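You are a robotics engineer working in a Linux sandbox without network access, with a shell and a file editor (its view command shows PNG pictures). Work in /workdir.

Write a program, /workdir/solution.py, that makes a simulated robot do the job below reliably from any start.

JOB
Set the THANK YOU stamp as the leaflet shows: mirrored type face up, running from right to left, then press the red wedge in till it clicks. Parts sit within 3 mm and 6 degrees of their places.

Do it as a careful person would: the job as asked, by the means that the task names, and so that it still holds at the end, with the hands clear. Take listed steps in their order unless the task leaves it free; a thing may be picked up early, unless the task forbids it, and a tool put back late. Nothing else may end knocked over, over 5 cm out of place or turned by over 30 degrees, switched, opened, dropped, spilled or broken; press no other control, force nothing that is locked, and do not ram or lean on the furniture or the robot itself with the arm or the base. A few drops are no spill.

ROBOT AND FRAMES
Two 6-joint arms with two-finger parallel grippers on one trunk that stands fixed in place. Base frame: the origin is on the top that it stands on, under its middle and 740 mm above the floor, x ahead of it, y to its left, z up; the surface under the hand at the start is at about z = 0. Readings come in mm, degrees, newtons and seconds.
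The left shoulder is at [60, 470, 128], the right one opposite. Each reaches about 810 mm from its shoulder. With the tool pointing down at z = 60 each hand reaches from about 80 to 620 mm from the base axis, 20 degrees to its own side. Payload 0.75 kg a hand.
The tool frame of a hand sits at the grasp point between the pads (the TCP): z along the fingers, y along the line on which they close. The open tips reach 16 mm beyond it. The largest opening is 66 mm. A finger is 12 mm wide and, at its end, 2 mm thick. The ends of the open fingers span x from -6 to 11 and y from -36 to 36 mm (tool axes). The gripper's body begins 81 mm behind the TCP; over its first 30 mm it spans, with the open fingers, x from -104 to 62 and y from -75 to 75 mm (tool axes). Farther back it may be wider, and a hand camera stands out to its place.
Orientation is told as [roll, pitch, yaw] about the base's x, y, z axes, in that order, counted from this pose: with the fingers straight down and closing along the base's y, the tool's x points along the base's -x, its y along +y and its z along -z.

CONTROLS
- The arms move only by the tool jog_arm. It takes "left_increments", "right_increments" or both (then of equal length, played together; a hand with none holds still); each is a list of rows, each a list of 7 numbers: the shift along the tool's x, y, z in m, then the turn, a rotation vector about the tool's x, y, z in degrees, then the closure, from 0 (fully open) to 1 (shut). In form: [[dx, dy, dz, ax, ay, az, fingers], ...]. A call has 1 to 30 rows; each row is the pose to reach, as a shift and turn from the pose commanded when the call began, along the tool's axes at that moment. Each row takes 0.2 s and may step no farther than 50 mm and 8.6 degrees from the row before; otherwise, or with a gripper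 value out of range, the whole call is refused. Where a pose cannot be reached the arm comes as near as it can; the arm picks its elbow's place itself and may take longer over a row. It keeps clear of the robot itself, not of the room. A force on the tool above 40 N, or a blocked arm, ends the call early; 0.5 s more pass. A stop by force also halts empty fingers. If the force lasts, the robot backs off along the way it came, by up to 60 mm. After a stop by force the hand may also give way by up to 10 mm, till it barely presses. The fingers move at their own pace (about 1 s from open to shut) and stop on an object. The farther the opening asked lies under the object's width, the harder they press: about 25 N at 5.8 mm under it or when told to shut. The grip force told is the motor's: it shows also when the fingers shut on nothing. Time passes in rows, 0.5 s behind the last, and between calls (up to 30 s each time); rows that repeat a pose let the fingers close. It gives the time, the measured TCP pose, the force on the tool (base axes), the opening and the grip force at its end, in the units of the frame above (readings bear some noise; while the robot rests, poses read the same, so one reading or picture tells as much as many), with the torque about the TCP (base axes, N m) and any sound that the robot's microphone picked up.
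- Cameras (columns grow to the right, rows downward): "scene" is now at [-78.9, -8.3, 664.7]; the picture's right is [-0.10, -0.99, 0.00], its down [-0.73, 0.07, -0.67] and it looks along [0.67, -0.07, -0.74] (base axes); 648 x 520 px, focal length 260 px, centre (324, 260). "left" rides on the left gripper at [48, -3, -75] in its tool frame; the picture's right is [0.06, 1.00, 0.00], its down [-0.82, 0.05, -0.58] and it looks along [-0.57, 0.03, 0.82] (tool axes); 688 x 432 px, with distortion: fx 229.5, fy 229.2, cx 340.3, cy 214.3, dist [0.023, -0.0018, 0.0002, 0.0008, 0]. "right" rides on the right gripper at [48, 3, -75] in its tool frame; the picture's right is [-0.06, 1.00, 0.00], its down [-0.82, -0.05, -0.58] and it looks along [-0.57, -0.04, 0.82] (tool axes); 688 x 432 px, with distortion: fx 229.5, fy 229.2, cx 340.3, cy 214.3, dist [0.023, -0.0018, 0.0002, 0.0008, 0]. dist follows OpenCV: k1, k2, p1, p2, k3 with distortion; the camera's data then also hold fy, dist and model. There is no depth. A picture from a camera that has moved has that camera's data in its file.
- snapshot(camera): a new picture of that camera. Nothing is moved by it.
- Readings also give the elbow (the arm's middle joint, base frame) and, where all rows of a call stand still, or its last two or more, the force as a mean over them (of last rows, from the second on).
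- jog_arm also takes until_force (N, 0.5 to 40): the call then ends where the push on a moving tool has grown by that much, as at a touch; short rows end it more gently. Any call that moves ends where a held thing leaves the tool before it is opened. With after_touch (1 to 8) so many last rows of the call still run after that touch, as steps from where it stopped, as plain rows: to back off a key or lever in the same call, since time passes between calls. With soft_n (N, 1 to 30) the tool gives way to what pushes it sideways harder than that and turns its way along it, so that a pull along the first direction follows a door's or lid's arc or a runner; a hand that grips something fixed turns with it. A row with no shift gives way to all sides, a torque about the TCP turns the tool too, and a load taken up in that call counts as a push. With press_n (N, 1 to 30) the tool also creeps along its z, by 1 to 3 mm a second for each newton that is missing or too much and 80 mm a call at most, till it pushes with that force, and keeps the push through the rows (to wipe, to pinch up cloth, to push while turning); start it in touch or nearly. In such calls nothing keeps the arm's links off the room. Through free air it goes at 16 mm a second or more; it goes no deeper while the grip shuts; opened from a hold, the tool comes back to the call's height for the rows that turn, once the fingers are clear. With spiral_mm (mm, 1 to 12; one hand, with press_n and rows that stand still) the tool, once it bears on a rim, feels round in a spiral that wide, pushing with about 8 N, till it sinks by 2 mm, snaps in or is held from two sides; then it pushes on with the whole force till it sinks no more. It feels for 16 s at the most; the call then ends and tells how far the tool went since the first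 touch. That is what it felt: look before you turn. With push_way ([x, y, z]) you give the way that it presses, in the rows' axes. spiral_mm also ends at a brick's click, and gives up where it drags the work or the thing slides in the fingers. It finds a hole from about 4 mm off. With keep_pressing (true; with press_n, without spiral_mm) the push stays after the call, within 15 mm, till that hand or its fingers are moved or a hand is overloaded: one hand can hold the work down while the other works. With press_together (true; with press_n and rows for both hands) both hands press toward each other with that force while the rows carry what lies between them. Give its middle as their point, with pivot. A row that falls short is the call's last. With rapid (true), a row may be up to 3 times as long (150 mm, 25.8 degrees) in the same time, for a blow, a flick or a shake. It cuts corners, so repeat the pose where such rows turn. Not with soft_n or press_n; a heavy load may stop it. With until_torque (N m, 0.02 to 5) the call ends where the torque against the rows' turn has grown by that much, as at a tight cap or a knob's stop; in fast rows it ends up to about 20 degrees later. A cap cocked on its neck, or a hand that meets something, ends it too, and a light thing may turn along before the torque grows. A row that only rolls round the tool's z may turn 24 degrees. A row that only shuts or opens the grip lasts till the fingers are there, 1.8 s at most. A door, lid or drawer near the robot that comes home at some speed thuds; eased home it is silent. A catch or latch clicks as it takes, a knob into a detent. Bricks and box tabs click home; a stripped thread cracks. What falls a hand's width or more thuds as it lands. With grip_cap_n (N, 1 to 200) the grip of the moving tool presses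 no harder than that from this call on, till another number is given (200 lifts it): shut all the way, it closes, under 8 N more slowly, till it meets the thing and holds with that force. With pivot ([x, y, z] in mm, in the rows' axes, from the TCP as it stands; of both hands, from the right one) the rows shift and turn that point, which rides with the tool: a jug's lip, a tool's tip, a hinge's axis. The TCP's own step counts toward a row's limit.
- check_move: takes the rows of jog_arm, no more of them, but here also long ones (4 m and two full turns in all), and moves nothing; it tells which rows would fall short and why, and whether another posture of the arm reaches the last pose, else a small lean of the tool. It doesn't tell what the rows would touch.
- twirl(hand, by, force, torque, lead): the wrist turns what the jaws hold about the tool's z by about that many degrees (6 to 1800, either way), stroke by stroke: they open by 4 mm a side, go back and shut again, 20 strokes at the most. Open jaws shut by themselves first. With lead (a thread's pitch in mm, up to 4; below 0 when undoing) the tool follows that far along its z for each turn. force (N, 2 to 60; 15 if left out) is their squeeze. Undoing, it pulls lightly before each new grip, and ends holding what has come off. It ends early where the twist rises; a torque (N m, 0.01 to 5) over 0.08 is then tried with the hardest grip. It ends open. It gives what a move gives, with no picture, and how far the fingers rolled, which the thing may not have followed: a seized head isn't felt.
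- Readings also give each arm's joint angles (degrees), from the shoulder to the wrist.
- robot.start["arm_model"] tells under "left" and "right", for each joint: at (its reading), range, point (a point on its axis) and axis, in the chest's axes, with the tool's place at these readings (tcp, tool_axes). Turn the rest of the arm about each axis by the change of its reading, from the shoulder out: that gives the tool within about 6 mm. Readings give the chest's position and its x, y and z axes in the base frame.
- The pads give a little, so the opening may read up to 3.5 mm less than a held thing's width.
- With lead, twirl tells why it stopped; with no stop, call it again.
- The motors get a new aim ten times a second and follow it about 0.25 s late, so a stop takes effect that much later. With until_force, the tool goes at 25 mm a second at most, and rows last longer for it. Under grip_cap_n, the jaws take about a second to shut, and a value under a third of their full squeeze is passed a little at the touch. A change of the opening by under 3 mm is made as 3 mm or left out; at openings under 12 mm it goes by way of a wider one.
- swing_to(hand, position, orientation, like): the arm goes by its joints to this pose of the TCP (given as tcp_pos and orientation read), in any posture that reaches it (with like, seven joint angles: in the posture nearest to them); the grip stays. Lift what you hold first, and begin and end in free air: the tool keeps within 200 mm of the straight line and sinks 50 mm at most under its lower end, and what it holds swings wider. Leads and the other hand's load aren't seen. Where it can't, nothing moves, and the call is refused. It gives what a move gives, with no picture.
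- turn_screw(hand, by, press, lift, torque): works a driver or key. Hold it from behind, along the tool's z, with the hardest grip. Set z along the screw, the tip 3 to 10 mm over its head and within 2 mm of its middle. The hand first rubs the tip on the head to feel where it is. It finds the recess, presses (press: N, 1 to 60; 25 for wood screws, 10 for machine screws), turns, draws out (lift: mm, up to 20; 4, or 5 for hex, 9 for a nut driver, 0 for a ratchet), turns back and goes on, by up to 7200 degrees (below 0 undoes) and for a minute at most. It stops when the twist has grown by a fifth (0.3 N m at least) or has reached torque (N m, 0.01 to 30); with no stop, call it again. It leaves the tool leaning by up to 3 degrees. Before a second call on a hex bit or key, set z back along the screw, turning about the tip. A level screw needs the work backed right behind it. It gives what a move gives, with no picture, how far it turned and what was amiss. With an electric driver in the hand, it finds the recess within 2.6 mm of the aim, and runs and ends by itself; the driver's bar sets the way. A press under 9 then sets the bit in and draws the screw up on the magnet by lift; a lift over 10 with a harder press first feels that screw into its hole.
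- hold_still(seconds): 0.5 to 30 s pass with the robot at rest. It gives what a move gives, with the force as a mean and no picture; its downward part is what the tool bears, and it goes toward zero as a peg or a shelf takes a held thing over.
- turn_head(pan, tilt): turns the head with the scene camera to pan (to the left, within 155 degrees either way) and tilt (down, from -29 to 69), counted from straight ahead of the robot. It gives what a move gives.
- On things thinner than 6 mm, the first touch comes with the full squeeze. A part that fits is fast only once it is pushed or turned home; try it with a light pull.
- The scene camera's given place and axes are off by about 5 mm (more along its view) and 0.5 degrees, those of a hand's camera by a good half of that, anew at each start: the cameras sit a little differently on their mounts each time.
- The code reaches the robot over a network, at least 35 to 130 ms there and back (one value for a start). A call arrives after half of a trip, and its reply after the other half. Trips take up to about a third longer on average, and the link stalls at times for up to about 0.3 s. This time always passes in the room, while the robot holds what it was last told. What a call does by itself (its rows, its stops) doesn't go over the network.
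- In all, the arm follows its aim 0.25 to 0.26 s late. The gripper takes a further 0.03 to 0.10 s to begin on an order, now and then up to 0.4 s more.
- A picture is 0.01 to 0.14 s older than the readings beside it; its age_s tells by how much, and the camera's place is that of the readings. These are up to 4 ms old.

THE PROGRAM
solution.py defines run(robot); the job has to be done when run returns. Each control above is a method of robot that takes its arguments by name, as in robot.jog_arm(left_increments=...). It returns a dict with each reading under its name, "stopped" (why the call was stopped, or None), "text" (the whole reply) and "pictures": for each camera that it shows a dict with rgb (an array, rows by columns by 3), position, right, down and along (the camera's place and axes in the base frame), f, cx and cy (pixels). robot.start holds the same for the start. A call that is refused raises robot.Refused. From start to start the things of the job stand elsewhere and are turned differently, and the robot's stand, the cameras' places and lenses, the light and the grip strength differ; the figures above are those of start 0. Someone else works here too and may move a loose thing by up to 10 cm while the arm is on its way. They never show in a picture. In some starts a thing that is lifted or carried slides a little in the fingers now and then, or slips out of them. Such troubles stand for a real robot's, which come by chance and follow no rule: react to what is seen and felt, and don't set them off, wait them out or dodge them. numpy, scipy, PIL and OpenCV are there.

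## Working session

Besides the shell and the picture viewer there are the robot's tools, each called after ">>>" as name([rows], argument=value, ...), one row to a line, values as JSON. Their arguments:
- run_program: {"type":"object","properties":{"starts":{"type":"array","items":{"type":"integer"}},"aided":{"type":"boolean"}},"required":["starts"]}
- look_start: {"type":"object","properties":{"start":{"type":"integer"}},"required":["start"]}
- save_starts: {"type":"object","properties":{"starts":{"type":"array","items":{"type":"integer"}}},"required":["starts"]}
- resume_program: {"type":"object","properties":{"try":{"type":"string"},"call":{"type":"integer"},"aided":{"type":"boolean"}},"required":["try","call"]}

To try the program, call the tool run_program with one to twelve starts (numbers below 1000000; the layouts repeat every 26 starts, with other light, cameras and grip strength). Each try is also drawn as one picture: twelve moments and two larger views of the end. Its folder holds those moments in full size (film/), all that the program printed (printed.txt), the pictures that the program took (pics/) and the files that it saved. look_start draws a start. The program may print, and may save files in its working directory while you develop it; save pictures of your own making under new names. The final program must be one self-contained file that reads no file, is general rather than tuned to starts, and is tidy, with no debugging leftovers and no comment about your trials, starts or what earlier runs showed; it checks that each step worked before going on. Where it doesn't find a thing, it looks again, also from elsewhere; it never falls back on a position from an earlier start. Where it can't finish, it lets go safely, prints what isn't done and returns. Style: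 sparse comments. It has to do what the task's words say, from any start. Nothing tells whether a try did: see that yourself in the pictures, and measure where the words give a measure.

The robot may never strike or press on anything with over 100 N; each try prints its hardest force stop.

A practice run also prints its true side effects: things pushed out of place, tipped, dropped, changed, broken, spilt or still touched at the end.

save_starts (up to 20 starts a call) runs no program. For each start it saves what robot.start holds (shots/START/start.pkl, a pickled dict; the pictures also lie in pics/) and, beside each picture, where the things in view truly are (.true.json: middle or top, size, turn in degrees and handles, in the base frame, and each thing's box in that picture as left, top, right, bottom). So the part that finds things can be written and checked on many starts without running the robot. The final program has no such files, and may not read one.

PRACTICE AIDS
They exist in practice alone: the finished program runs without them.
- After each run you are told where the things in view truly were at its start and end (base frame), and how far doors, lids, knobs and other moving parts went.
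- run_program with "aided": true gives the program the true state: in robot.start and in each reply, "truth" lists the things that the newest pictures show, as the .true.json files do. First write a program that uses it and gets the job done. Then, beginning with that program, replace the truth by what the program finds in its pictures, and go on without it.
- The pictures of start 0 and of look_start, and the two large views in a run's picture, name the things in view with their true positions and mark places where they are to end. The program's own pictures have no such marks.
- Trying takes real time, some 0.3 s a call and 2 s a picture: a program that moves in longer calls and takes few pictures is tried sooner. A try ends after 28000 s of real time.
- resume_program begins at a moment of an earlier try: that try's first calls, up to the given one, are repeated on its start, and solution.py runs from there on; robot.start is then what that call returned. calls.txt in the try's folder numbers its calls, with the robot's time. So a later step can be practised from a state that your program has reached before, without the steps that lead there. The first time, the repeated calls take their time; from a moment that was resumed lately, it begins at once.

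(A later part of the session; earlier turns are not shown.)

```bash
cd /workdir; cat > dev/mont.py <<'E'
import cv2,numpy as np,sys
def mont(files,out,cols=2,flip=True,scale=1.0,crop=None):
    ims=[]
    for f in files:
        im=cv2.imread(f) if isinstance(f,str) else f
        if flip: im=im[::-1,::-1].copy()
        if crop: im=im[crop[1]:crop[3],crop[0]:crop[2]]
        if scale!=1: im=cv2.resize(im,None,fx=scale,fy=scale,interpolation=cv2.INTER_CUBIC if scale>1 else cv2.INTER_AREA)
        im=np.ascontiguousarray(im)
        if isinstance(f,str): cv2.putText(im,f.split('/')[-1],(5,15),0,.5,(0,255,255),1)
        ims.append(im)
    h=max(i.shape[0] for i in ims); w=max(i.shape[1] for i in ims)
    ims=[cv2.copyMakeBorder(i,0,h-i.shape[0],0,w-i.shape[1],0) for i in ims]
    while len(ims)%cols: ims.append(np.zeros_like(ims[0]))
    cv2.imwrite(out,np.vstack([np.hstack(ims[i:i+cols]) for i in range(0,len(ims),cols)]))
E
python3 -c "
import sys,glob; sys.path.insert(0,'dev')
from mont import *
f=sorted(glob.glob('runs/004_start0/pics/*left.png'))[2:]
mont(f,'dev/a.png')
f=sorted(glob.glob('runs/004_start0/pics/*right.png'))[1:]
mont(f,'dev/b.png')
"
```

```text
(no output)
```

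View /workdir/dev/a.png

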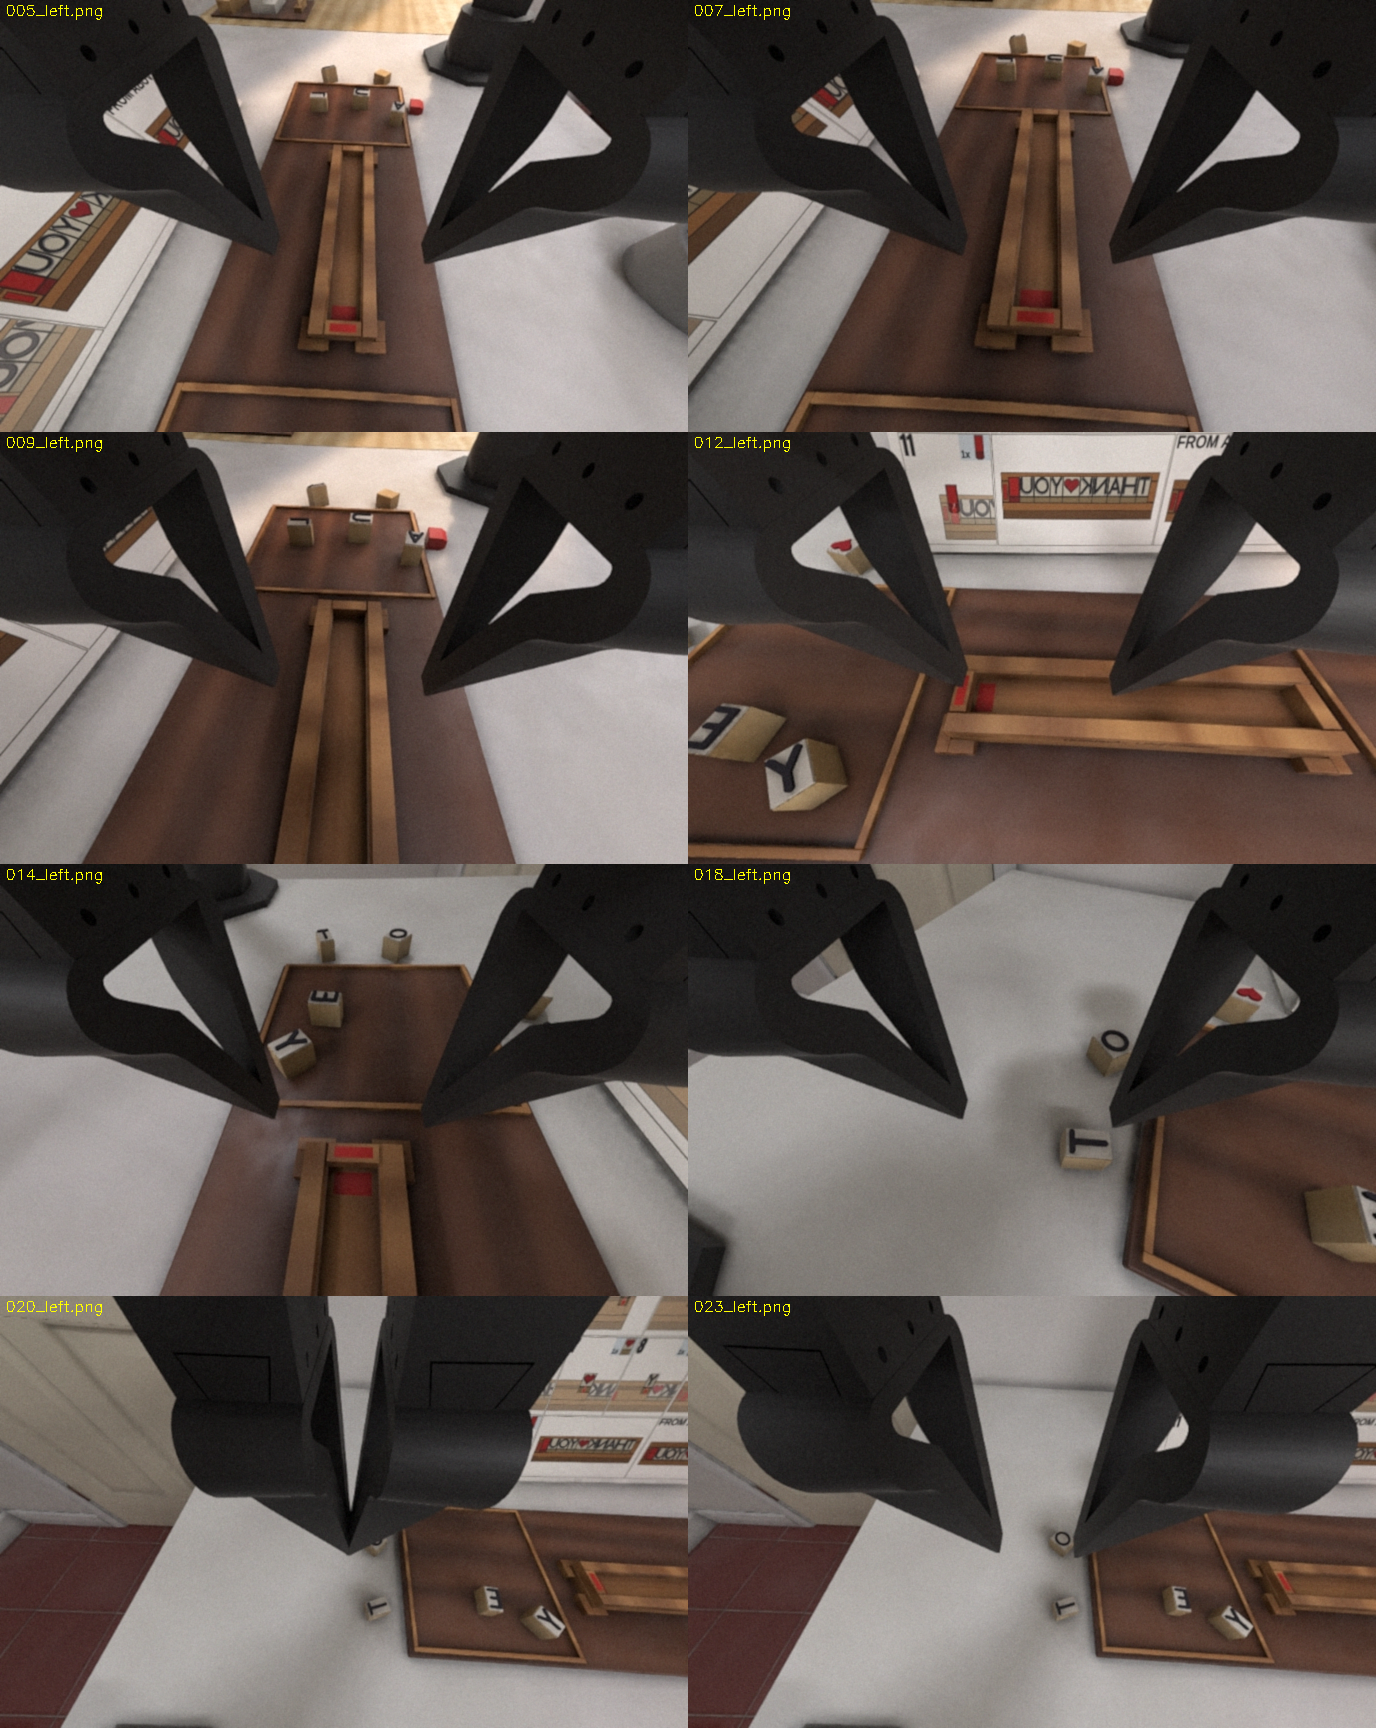

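View /workdir/dev/b.png

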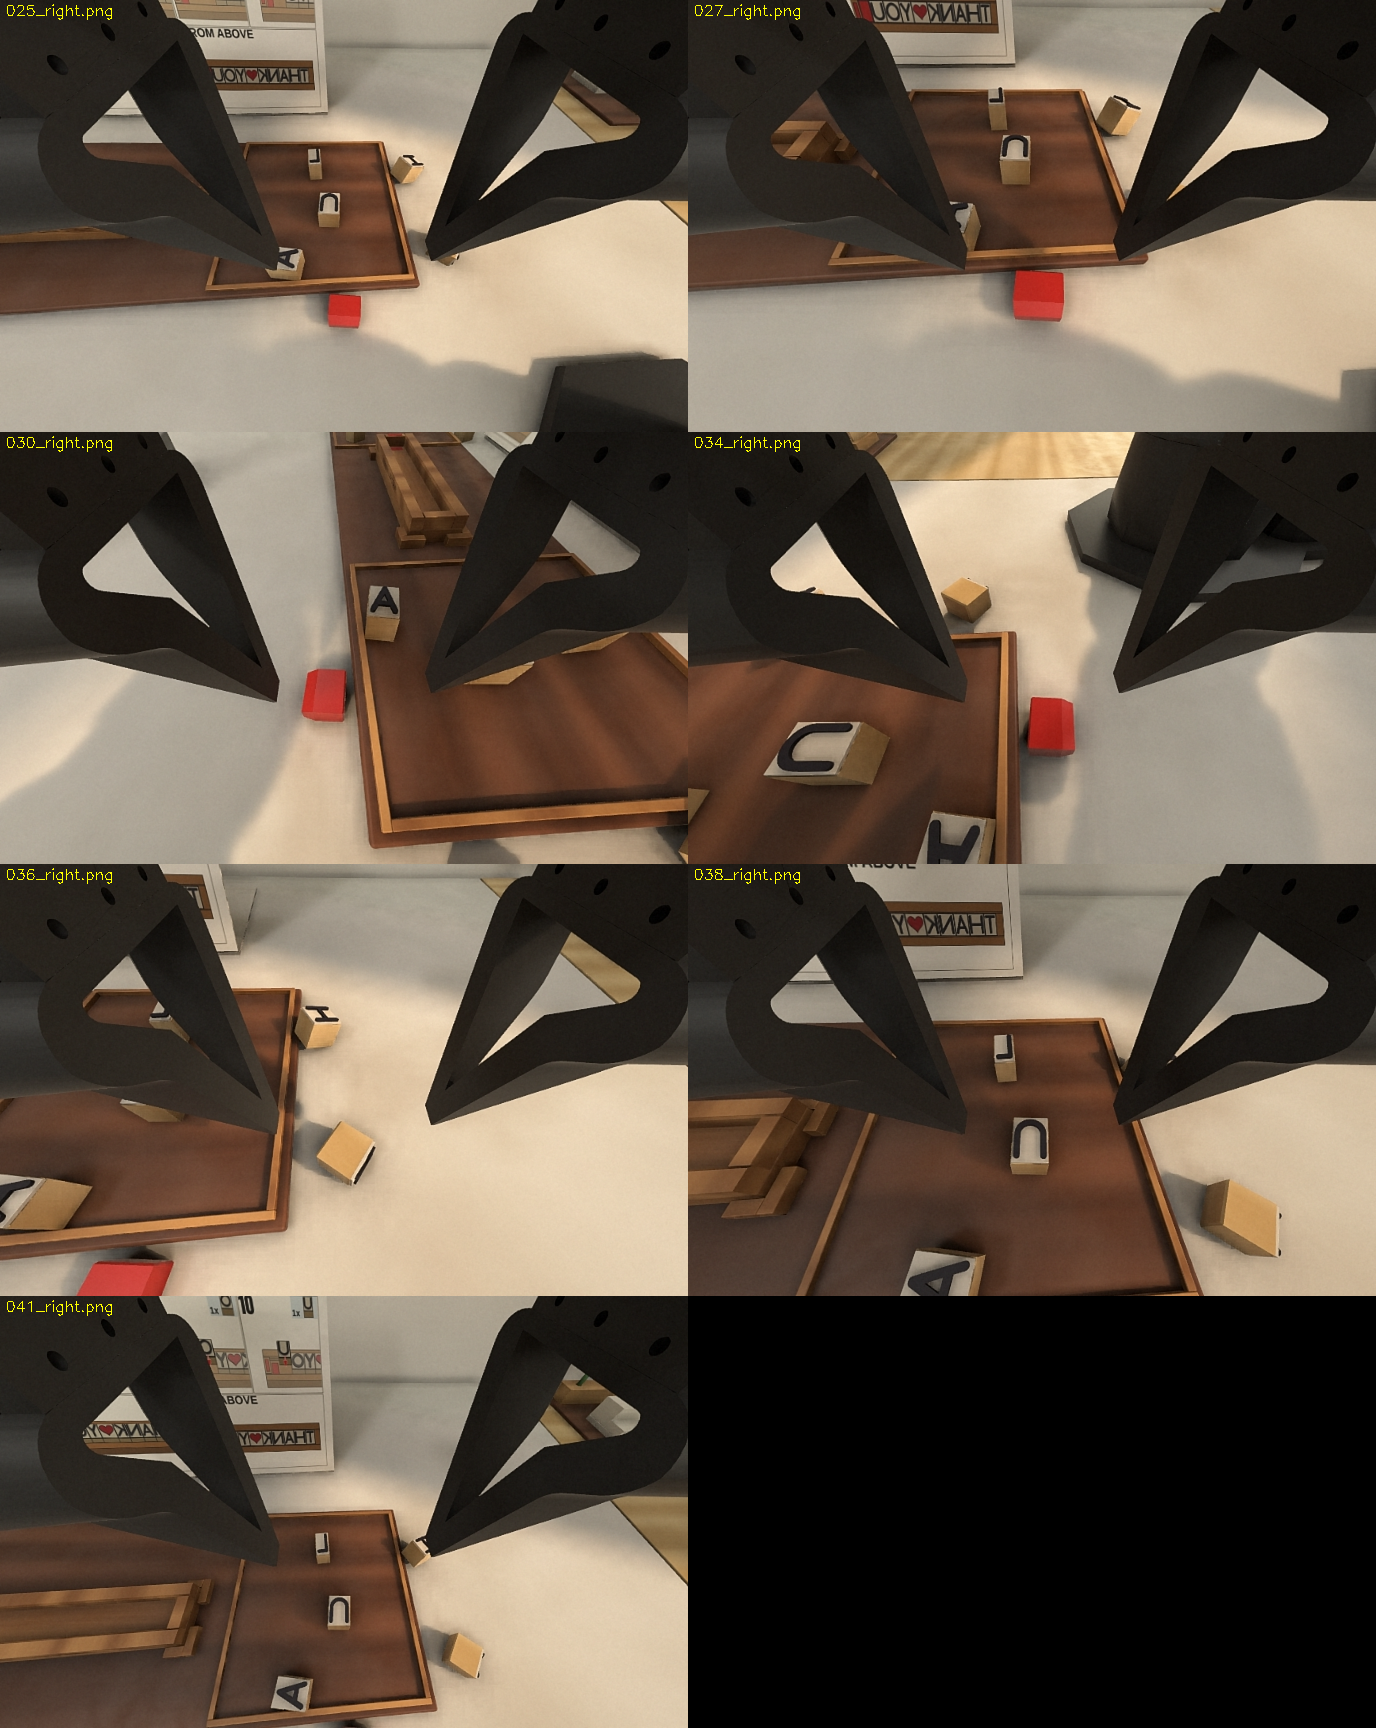

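```bash
cd /workdir; python3 -c "
import sys,glob; sys.path.insert(0,'dev')
from mont import *
P='runs/004_start0/pics/'
def c(f,x,y,r=45):
    im=cv2.imread(P+f)[::-1,::-1]
    return cv2.resize(im[max(0,y-r):y+r,max(0,x-r):x+r],None,fx=225/r,fy=225/r,interpolation=cv2.INTER_CUBIC)
ims=[c('027_right.png',350,295),c('030_right.png',325,263),c('034_right.png',363,295),c('036_right.png',346,288),c('038_right.png',555,355,50),c('034_right.png',138,320,70),c('014_left.png',355,310,70),c('012_left.png',118,342,55),c('018_left.png',398,280),c('038_right.png',341,282),c('036_right.png',318,162),c('007_left.png',347,310,65)]
mont(ims,'dev/a.png',cols=3,flip=False)
"
```

```text
(no output)
```

View /workdir/dev/a.png

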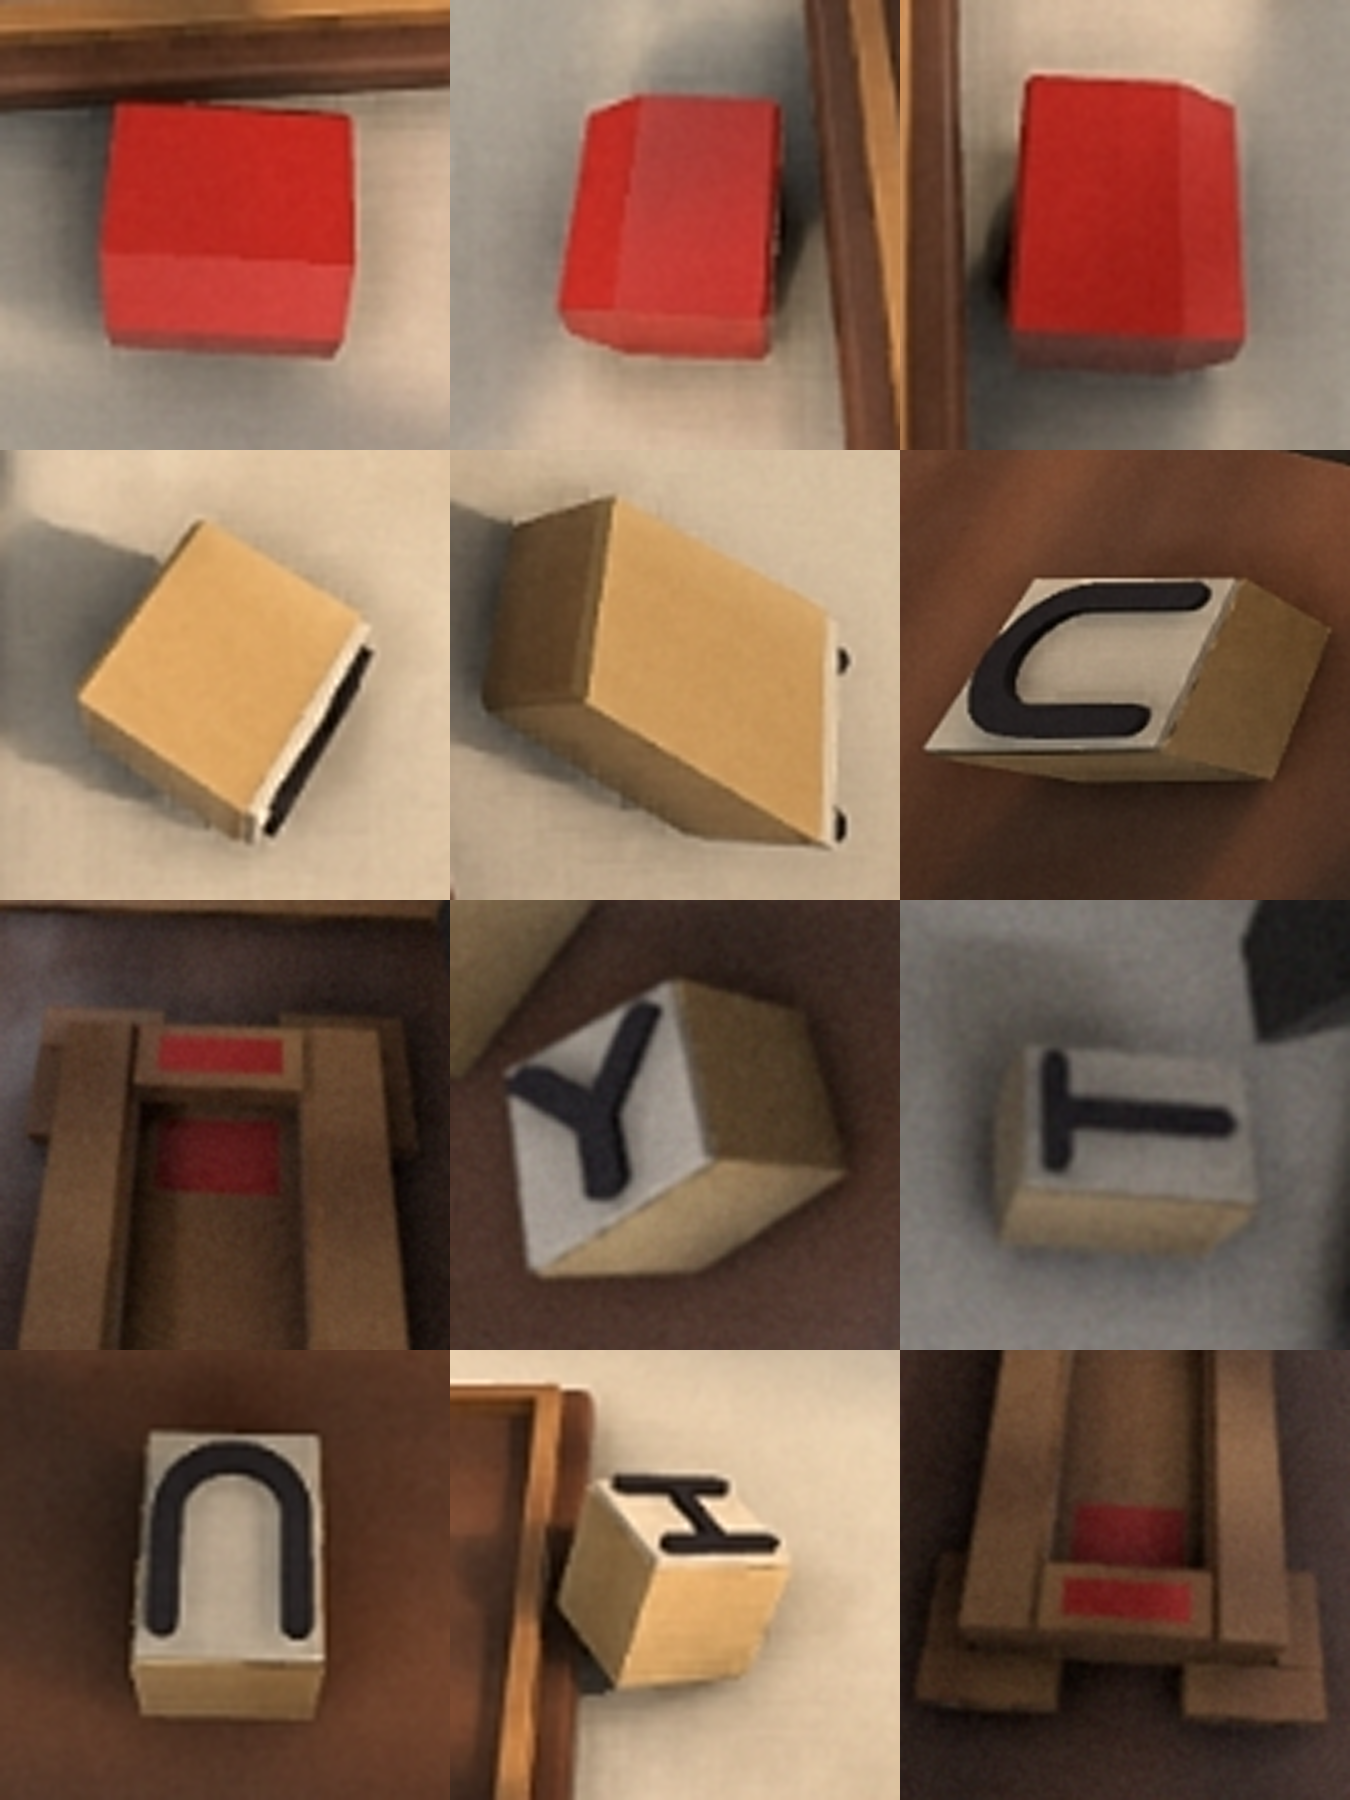

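```bash
cd /workdir; ls runs/004_start0/film; python3 -c "
import cv2
print(cv2.imread('runs/004_start0/film.png').shape)"
```

```text
00_0s.png
01_5s.png
02_11s.png
03_11s.png
04_18s.png
05_25s.png
06_32s.png
07_38s.png
08_43s.png
09_43s.png
10_45s.png
11_45s.png
(1000, 1280, 3)
```

View /workdir/runs/004_start0/film.png

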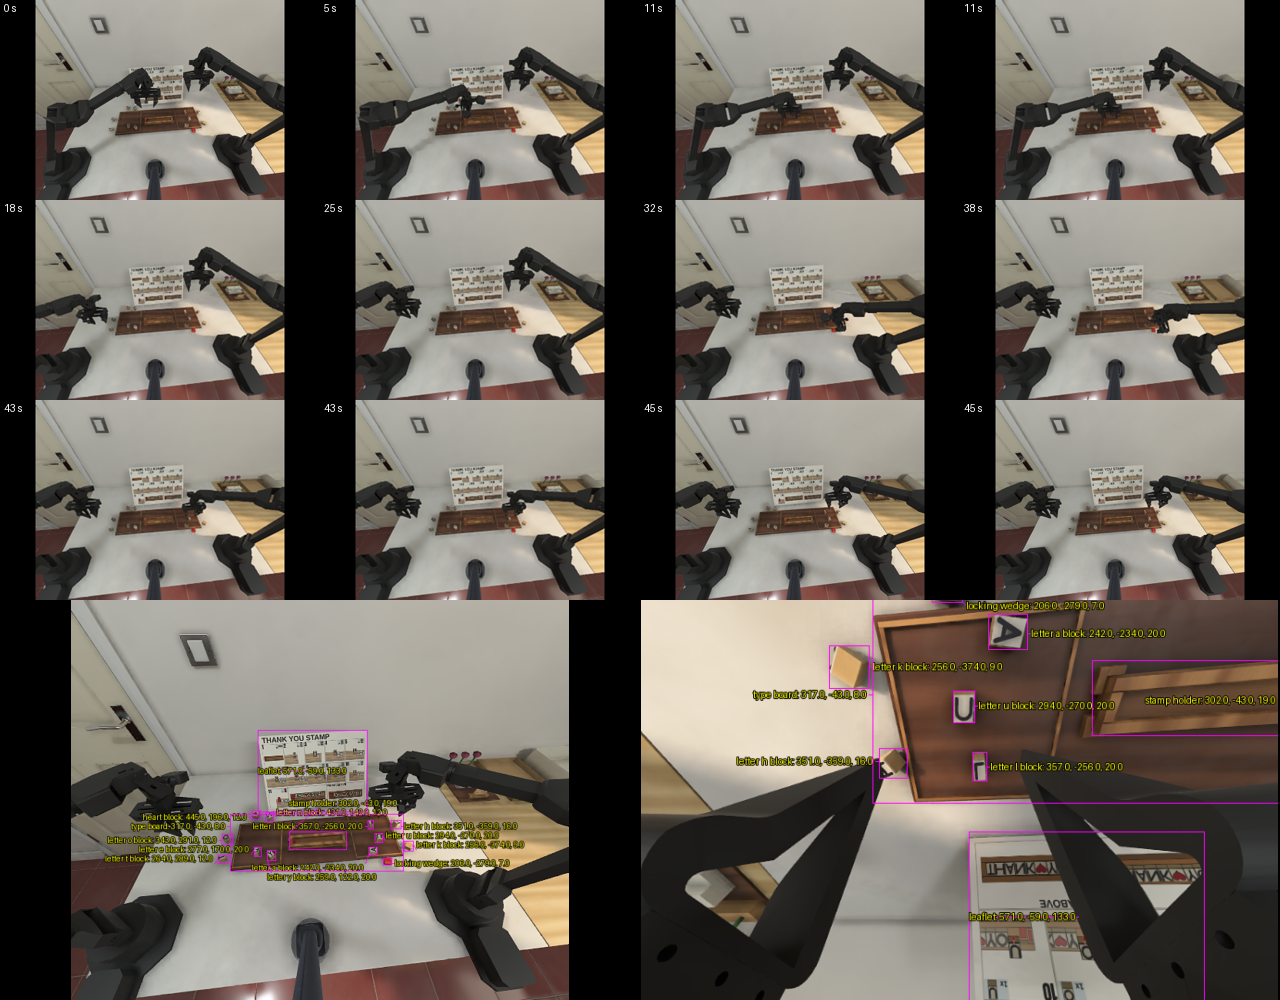

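```bash
cd /workdir; cat > dev/kin.py <<'E'
import numpy as np, math, pickle
from scipy.spatial.transform import Rotation as Rot
DOWN=np.diag([-1.,1,-1])
def rot(v):
    return Rot.from_rotvec(v).as_matrix()
def logr(R): return Rot.from_matrix(R).as_rotvec()
def pose(R=np.eye(3),p=(0,0,0)):
    T=np.eye(4); T[:3,:3]=R; T[:3,3]=p; return T
def inv(T): return pose(T[:3,:3].T,-T[:3,:3].T@T[:3,3])
def rpy(r,p,y): return Rot.from_euler('xyz',[r,p,y],degrees=True).as_matrix()@DOWN
J=[0,1,3,4,5,6]
class Kin:
    def __init__(s,start,side):
        m=start['arm_model'][side]
        s.q0=np.radians(m['at'])[J]; s.lim=np.radians(m['range'])[J]
        s.pt=np.array(m['point'])[J]+[0,0,128]; ax=np.array(m['axis'])[J]; s.ax=ax/np.linalg.norm(ax,axis=1)[:,None]
        U,_,V=np.linalg.svd(np.array(m['tool_axes']).T)
        s.T0=pose(U@V,np.array(m['tcp'])+[0,0,128])
    def fk(s,q,jac=False):
        T=np.eye(4); P=[];A=[]
        for p,a,d in zip(s.pt,s.ax,q-s.q0):
            P.append(T[:3,:3]@p+T[:3,3]); A.append(T[:3,:3]@a)
            R=rot(a*d); T=T@pose(R,p-R@p)
        T=T@s.T0
        if not jac: return T
        P=np.array(P);A=np.array(A)
        return T,np.vstack([np.cross(A,T[:3,3]-P).T,A.T]),P
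E
python3 -c "
import sys; sys.path.insert(0,'dev')
from kin import *
import re
np.set_printoptions(precision=3,suppress=True,linewidth=150)
st=pickle.load(open('shots/0/start.pkl','rb'))
for s in range(1,8):
  s2=pickle.load(open(f'shots/{s}/start.pkl','rb'))
  for side in ['left','right']:
    k=Kin(st,side); q=np.radians(s2[side+'_joint angles'])[J]
    T=k.fk(q); print(side,T[:3,3]-s2[side+'_tcp_pos'],np.degrees(logr(T[:3,:3]@rpy(*s2[side+'_orientation']).T)), s2[side+'_tcp_pos'], s2['chest position'])
for side in ['left','right']:
    k=Kin(st,side); T,Jm,P=k.fk(np.zeros(6),True); print(T);print(P);print(Jm[3:].T)
for s in range(8):
  s2=pickle.load(open(f'shots/{s}/start.pkl','rb'))
  for side in ['left','right']:
    p=s2['pictures'][side]; C=pose(np.array([p['right'],p['down'],p['along']]).T,p['position']); T=pose(rpy(*s2[side+'_orientation']),s2[side+'_tcp_pos'])
    X=inv(T)@C; print(s,side,X[:3,3],X[:3,0],X[:3,2],p['f'],p['fy'],p['cx'],p['cy'],p['dist'])
  p=s2['pictures']['scene']; print('   ',p['position'],p['f'],p['rgb'].shape,s2['head pan, tilt'])
"
```

```text
left [-0.424  0.166  0.09 ] [-0.007  0.006 -0.052] [288.1, 11.2, 221.1] [-0.1, 0.1, 128.0]
right [ 0.014  0.326 -0.318] [-0.027 -0.022 -0.031] [418.7, -364.7, 250.6] [-0.1, 0.1, 128.0]
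left [0.261 0.173 0.088] [-0.004 -0.073 -0.053] [318.6, 151.3, 222.1] [0.2, -0.1, 127.9]
right [-0.     0.262 -0.299] [-0.069 -0.018  0.051] [312.5, -163.5, 223.0] [0.2, -0.1, 127.9]
left [0.054 0.088 0.215] [ 0.019 -0.001 -0.053] [338.8, 95.8, 221.4] [0.0, -0.1, 127.8]
right [-0.298  0.215 -0.196] [-0.03   0.004  0.051] [318.1, -151.4, 222.6] [0.0, -0.1, 127.8]
left [ 0.363 -0.113 -0.026] [ 0.018 -0.035  0.046] [314.2, 159.1, 222.5] [-0.1, -0.1, 128.0]
right [0.018 0.09  0.021] [ 0.005 -0.041 -0.053] [339.4, -96.7, 221.1] [-0.1, -0.1, 128.0]
left [-0.064  0.018  0.406] [-0.016 -0.001 -0.053] [276.8, 80.6, 269.8] [-0.1, 0.1, 127.8]
right [0.134 0.305 0.401] [ 0.091 -0.03  -0.053] [351.2, -225.9, 246.1] [-0.1, 0.1, 127.8]
left [-0.044 -0.336 -0.231] [ 0.056 -0.019 -0.091] [288.8, 0.6, 220.7] [-0.0, -0.1, 127.9]
right [-0.189 -0.19  -0.183] [-0.037 -0.026 -0.013] [298.7, -293.6, 341.3] [-0.0, -0.1, 127.9]
left [-0.113 -0.272 -0.515] [ 0.079  0.05  -0.054] [350.4, 39.9, 224.1] [-0.0, -0.0, 128.0]
right [-0.076 -0.538 -0.107] [-0.016 -0.005 -0.077] [390.4, -314.8, 261.3] [-0.0, -0.0, 128.0]
[[  1.      0.001  -0.001 119.518]
 [ -0.001   1.     -0.    469.953]
 [  0.001   0.      1.    927.784]
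 [  0.      0.      0.      1.   ]]
[[ 60.    470.     80.   ]
 [ 60.    470.    128.   ]
 [119.535 470.046 428.037]
 [119.55  470.018 628.072]
 [119.546 470.026 728.047]
 [119.575 469.985 832.767]]
[[ 0.  0. -1.]
 [ 0.  1.  0.]
 [ 0.  1.  0.]
 [-0.  0. -1.]
 [ 0.  1. -0.]
 [-0. -0. -1.]]
[[   1.      -0.001   -0.001  119.429]
 [   0.001    1.       0.    -469.944]
 [   0.001   -0.       1.     927.761]
 [   0.       0.       0.       1.   ]]
[[  60.    -470.      80.   ]
 [  60.    -470.     128.   ]
 [ 119.549 -470.042  428.   ]
 [ 119.547 -469.993  627.946]
 [ 119.516 -469.992  728.036]
 [ 119.553 -469.956  832.75 ]]
[[ 0.  0.  1.]
 [ 0.  1.  0.]
 [ 0.  1.  0.]
 [ 0.  0.  1.]
 [-0.  1. -0.]
 [ 0.  0.  1.]]
0 left [ 48.348  -2.945 -75.744] [ 0.059  0.998 -0.001] [-0.573  0.035  0.819] 229.5 229.2 340.3 214.3 [ 0.023 -0.002  0.     0.001  0.   ]
0 right [ 46.997   3.388 -74.864] [-0.06   0.998  0.   ] [-0.573 -0.035  0.819] 229.5 229.2 340.3 214.3 [ 0.023 -0.002  0.     0.001  0.   ]
    [-78.9  -8.3 664.7] 260.5 (520, 648, 3) [-5.8, 47.6]
1 left [ 48.81   -2.467 -75.509] [ 0.059  0.998 -0.   ] [-0.573  0.034  0.819] 229.5 229.2 340.3 214.3 [ 0.023 -0.002  0.     0.001  0.   ]
1 right [ 46.732   3.06  -74.355] [-0.06   0.998 -0.   ] [-0.573 -0.034  0.819] 229.5 229.2 340.3 214.3 [ 0.023 -0.002  0.     0.001  0.   ]
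    [-103.5   -8.6  638.9] 285.6 (520, 648, 3) [-8.7, 68.8]
2 left [ 46.382  -2.138 -75.45 ] [ 0.06   0.998 -0.   ] [-0.574  0.035  0.818] 229.5 229.2 340.3 214.3 [ 0.023 -0.002  0.     0.001  0.   ]
2 right [ 48.333   2.611 -74.701] [-0.058  0.998  0.   ] [-0.574 -0.034  0.818] 229.5 229.2 340.3 214.3 [ 0.023 -0.002  0.     0.001  0.   ]
    [-96.1  11.4 645.1] 254.7 (520, 648, 3) [10.1, 62.8]
3 left [ 46.544  -2.715 -75.736] [ 0.059  0.998 -0.   ] [-0.574  0.034  0.818] 229.5 229.2 340.3 214.3 [ 0.023 -0.002  0.     0.001  0.   ]
3 right [ 48.271   2.165 -74.825] [-0.06   0.998  0.001] [-0.574 -0.036  0.818] 229.5 229.2 340.3 214.3 [ 0.023 -0.002  0.     0.001  0.   ]
    [-101.2   -1.   640.1] 250.0 (520, 648, 3) [-1.0, 67.6]
4 left [ 46.645  -4.168 -75.744] [0.06  0.998 0.001] [-0.575  0.034  0.818] 229.5 229.2 340.3 214.3 [ 0.023 -0.002  0.     0.001  0.   ]
4 right [ 48.461   3.508 -74.653] [-0.061  0.998  0.001] [-0.575 -0.036  0.818] 229.5 229.2 340.3 214.3 [ 0.023 -0.002  0.     0.001  0.   ]
    [-91.1  10.3 649.8] 314.4 (520, 648, 3) [8.5, 58.9]
5 left [ 46.505  -3.684 -75.736] [ 0.06   0.998 -0.001] [-0.574  0.035  0.818] 229.5 229.2 340.3 214.3 [ 0.023 -0.002  0.     0.001  0.   ]
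5 right [ 48.171   3.283 -74.738] [-0.059  0.998 -0.001] [-0.574 -0.033  0.818] 229.5 229.2 340.3 214.3 [ 0.023 -0.002  0.     0.001  0.   ]
    [-89.  -5. 650.] 304.9 (520, 648, 3) [-4.0, 58.1]
6 left [ 48.747  -2.715 -75.423] [ 0.059  0.998 -0.001] [-0.574  0.035  0.818] 229.5 229.2 340.3 214.3 [ 0.023 -0.002  0.     0.001  0.   ]
6 right [ 46.981   2.789 -74.828] [-0.059  0.998 -0.001] [-0.574 -0.033  0.819] 229.5 229.2 340.3 214.3 [ 0.023 -0.002  0.     0.001  0.   ]
    [-90.4  -1.4 649.7] 332.3 (520, 648, 3) [-1.1, 59.0]
7 left [ 46.483  -2.903 -75.386] [ 0.057  0.998 -0.001] [-0.573  0.033  0.819] 229.5 229.2 340.3 214.3 [ 0.023 -0.002  0.     0.001  0.   ]
7 right [ 48.083   2.328 -75.024] [-0.063  0.998 -0.001] [-0.574 -0.035  0.818] 229.5 229.2 340.3 214.3 [ 0.023 -0.002  0.     0.001  0.   ]
    [-100.1    1.7  641. ] 287.3 (520, 648, 3) [1.6, 66.7]
```

```bash
cd /workdir; cat > dev/lib1.py <<'E'
import numpy as np, math, pickle, time
from scipy.spatial.transform import Rotation as Rot
DOWN=np.diag([-1.,1,-1])
def rot(v): return Rot.from_rotvec(v).as_matrix()
def logr(R): return Rot.from_matrix(R).as_rotvec()
def pose(R=np.eye(3),p=(0,0,0)):
    T=np.eye(4); T[:3,:3]=R; T[:3,3]=p; return T
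def inv(T): return pose(T[:3,:3].T,-T[:3,:3].T@T[:3,3])
def rpy(r,p,y): return Rot.from_euler('xyz',[r,p,y],degrees=True).as_matrix()@DOWN
def Rz(a): c,s=math.cos(a),math.sin(a); return np.array([[c,-s,0],[s,c,0],[0,0,1.]])
def Ry(a): c,s=math.cos(a),math.sin(a); return np.array([[c,0,s],[0,1.,0],[-s,0,c]])
JI=[0,1,3,4,5,6]
LIM=np.radians([[-175,175],[-104,70],[2,178],[-175,175],[-105,126],[-175,175]])
class Kin:
    def __init__(s,side):
        s.sg=-1. if side=='left' else 1.; s.sh=np.array([60.,-470*s.sg,128])
    def fk(s,q,full=False):
        R1=Rz(s.sg*q[0]); R2=R1@Ry(q[1]); e=s.sh+R2@[59.55,0,300]; R3=R2@Ry(q[2]); w=e+R3[:,2]*300
        R4=R3@Rz(s.sg*q[3]); R5=R4@Ry(q[4]); R6=R5@Rz(s.sg*q[5]); T=pose(R6,w+199.7*R6[:,2])
        if not full: return T
        A=np.array([[0,0,s.sg],R1[:,1],R1[:,1],s.sg*R3[:,2],R4[:,1],s.sg*R5[:,2]]); P=np.array([s.sh,s.sh,e,w,w,w])
        return T,np.vstack([np.cross(A,T[:3,3]-P).T,A.T]),P,A
    def ik(s,T):
        w=T[:3,3]-199.7*T[:3,2]-s.sh; a=math.atan2(w[1],w[0]); r=math.hypot(w[0],w[1]); d=math.hypot(r,w[2])
        u=math.hypot(59.55,300); b=math.atan2(59.55,300); c=(d*d-u*u-9e4)/(600*u)
        if abs(c)>0.995: return None
        e=math.acos(c); q2=math.atan2(r,w[2])-math.atan2(300*math.sin(e),u+300*c)-b; q3=e+b
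        M=(Rz(a)@Ry(q2+q3)).T@T[:3,:3]
        q=np.array([s.sg*a,q2,q3,s.sg*math.atan2(M[1,2],M[0,2]),math.acos(np.clip(M[2,2],-1,1)),s.sg*math.atan2(M[2,1],-M[2,0])])
        return q if np.all(q>LIM[:,0]+.02) and np.all(q<LIM[:,1]-.02) else None
class Arm:
    def __init__(s,robot,side,log):
        s.r=robot; s.side=side; s.log=log; s.k=Kin(side)
        s.last=robot.start; s.T=s.read(); s.g=0.
    def read(s): return pose(rpy(*s.last[s.side+'_orientation']),s.last[s.side+'_tcp_pos'])
    def send(s,Ts,**kw):
        while Ts:
            part,Ts=Ts[:30],Ts[30:]
            rows=[]
            for T in part:
                D=inv(s.T)@T; rows.append([float(v) for v in [*(D[:3,3]/1000),*np.degrees(logr(D[:3,:3])),s.g]])
            s.last=s.r.jog_arm(**{s.side+'_increments':rows},**kw); s.T=part[-1]
        s.log.append(dict(kind='move',side=s.side,cmd=s.T,path=part,kw=kw,r={k:v for k,v in s.last.items() if k!='pictures'}))
        if s.last['stopped']: print('STOP',s.last['stopped'])
    def go(s,p,R=None,g=None,hold=1,step=30,**kw):
        T=pose(s.T[:3,:3] if R is None else R,p)
        if g is not None: s.g=g
        q0=s.k.ik(s.T); q1=s.k.ik(T)
        if q1 is None: print('unreach',s.side,p); return False
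        n=int(max(1,np.ceil(np.linalg.norm(T[:3,3]-s.T[:3,3])/step)))
        while True:
            Ts=[pose(s.k.fk(q0+(q1-q0)*k/n)[:3,:3],s.T[:3,3]+(T[:3,3]-s.T[:3,3])*k/n) for k in range(n+1)]
            if max(np.linalg.norm(logr(a[:3,:3].T@b[:3,:3])) for a,b in zip(Ts,Ts[1:]))<np.radians(8.4): break
            n+=1
        s.send(Ts[1:]+[T]*hold,**kw); return True
    def snap(s,cam=None,tag=''):
        o=s.r.snapshot(camera=cam or s.side)
        s.log.append(dict(kind='pic',side=cam or s.side,tag=tag,pic=o['pictures'][cam or s.side],truth=o.get('truth'),cmd=s.T,r={k:v for k,v in s.last.items() if k!='pictures'}))
def look(yaw,lean=0): return rpy(0,0,yaw)@Ry(np.radians(lean))
E
cat dev/lib1.py > solution.py; cat >> solution.py <<'E'
def run(robot):
    log=[]
    L=Arm(robot,'left',log); R=Arm(robot,'right',log)
    t0=time.time()
    # gripper side views
    R.go([230,-110,170],look(0)); 
    L.go([230,110,260],look(-90,-55)); L.snap(tag='grip'); 
    R.go([230,-110,170],look(0),g=0.6,hold=4); L.snap(tag='grip')
    R.go([230,-110,170],look(90),g=0.6); L.snap(tag='grip')
    R.go([300,-300,220],look(0),g=0.0)
    L.go([330,0,200],look(0,-30),g=1); L.snap(tag='leaf')
    L.go([340,20,120],look(0,-30),g=0); L.snap(tag='leaf')
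    L.go([280,80,150],look(-90),g=0)
    L.go([280,40,90],look(-90),g=0)
    print('t',time.time()-t0)
    log.append(dict(kind='mark',name='steps'))
    p=np.array([280,40,90.])
    for ax in range(3):
        for d in [2]*5+[-2]*10+[2]*5:
            p[ax]+=d; L.go(p.copy(),hold=0)
    print('t',time.time()-t0)
    log.append(dict(kind='mark',name='dither'))
    rng=np.random.default_rng(0)
    for k in range(8):
        p=np.array([280,40,90.])+rng.uniform(-15,15,3)
        L.go(p,hold=1)
        q=L.k.ik(L.T)
        A=np.radians([1,1,1,1,1,1.])*(1.0 if k<4 else 0.6)
        Ts=[L.k.fk(q+A*a) for a in [1,-.8,.6,-.45,.3,-.15,0]]
        L.send(Ts)
    print('t',time.time()-t0)
    pickle.dump(log,open('log.pkl','wb'))
E
python3 -c "
import sys; sys.path.insert(0,'dev')
from lib1 import *
np.set_printoptions(precision=2,suppress=True,linewidth=150)
s2=pickle.load(open('shots/3/start.pkl','rb'))
for side in ['left','right']:
    k=Kin(side); T=pose(rpy(*s2[side+'_orientation']),s2[side+'_tcp_pos']); print(np.degrees(k.ik(T)),s2[side+'_joint angles'])
print(look(0,-30)); print(np.degrees(Kin('left').ik(pose(look(-90,-55),[230,110,260]))))
"
```

```text
[53.32 23.08 59.18 -0.02 98.6  53.01] [53.3, 23.1, 0.0, 59.1, 0.0, 98.7, 52.9]
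[50.95 10.48 77.58  0.08 92.78 50.65] [51.0, 10.5, 0.0, 77.6, 0.1, 92.8, 50.6]
[[-0.87  0.    0.5 ]
 [ 0.    1.    0.  ]
 [-0.5   0.   -0.87]]
[ 49.12 -17.74 118.76  50.33  44.14 -67.27]
```

>>> run_program(starts=[0])

```text
start 0: the program ran to its end; ended at 97 s after 90 calls; force stops 0; side effects: none; picture: runs/005_start0/film.png
truly, at the start (base frame, mm): letter t block middle [264.0, 289.0, 12.0], turned 19.0 degrees; letter h block middle [351.0, -359.0, 16.0], turned -151.0 degrees; letter a block middle [242.0, -234.0, 20.0], turned -10.0 degrees; letter n block middle [431.0, 142.0, 12.0], turned -61.0 degrees; letter k block middle [256.0, -374.0, 9.0], turned -40.0 degrees; heart block middle [445.0, 196.0, 12.0], turned 73.0 degrees; letter y block middle [259.0, 122.0, 20.0], turned -50.0 degrees; letter o block middle [343.0, 291.0, 12.0], turned 140.0 degrees; letter u block middle [294.0, -270.0, 20.0], turned 86.0 degrees; locking wedge middle [206.0, -279.0, 7.0], turned 173.0 degrees; stamp holder middle [302.0, -43.0, 19.0], turned -90.0 degrees; type board middle [317.0, -43.0, 8.0], turned -90.0 degrees; letter e block middle [277.0, 170.0, 20.0], turned -95.0 degrees; letter l block middle [357.0, -256.0, 20.0], turned -87.0 degrees; leaflet middle [571.0, -59.0, 133.0], turned -88.0 degrees
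truly, at the end (base frame, mm): letter t block middle [264.0, 289.0, 12.0], turned 19.0 degrees; letter h block middle [351.0, -359.0, 16.0], turned -151.0 degrees; letter a block middle [242.0, -234.0, 20.0], turned -10.0 degrees; letter n block middle [431.0, 142.0, 12.0], turned -61.0 degrees; letter k block middle [256.0, -374.0, 9.0], turned -40.0 degrees; heart block middle [445.0, 196.0, 12.0], turned 73.0 degrees; letter y block middle [259.0, 122.0, 20.0], turned -50.0 degrees; letter o block middle [343.0, 291.0, 12.0], turned 140.0 degrees; letter u block middle [294.0, -270.0, 20.0], turned 86.0 degrees; locking wedge middle [206.0, -279.0, 7.0], turned 173.0 degrees; stamp holder middle [302.0, -43.0, 19.0], turned -90.0 degrees; type board middle [317.0, -43.0, 8.0], turned -90.0 degrees; letter e block middle [277.0, 170.0, 20.0], turned -95.0 degrees; letter l block middle [357.0, -256.0, 20.0], turned -87.0 degrees; leaflet middle [571.0, -59.0, 133.0], turned -88.0 degrees
t 29.22342014312744
t 77.48984789848328
t 101.60674452781677
```

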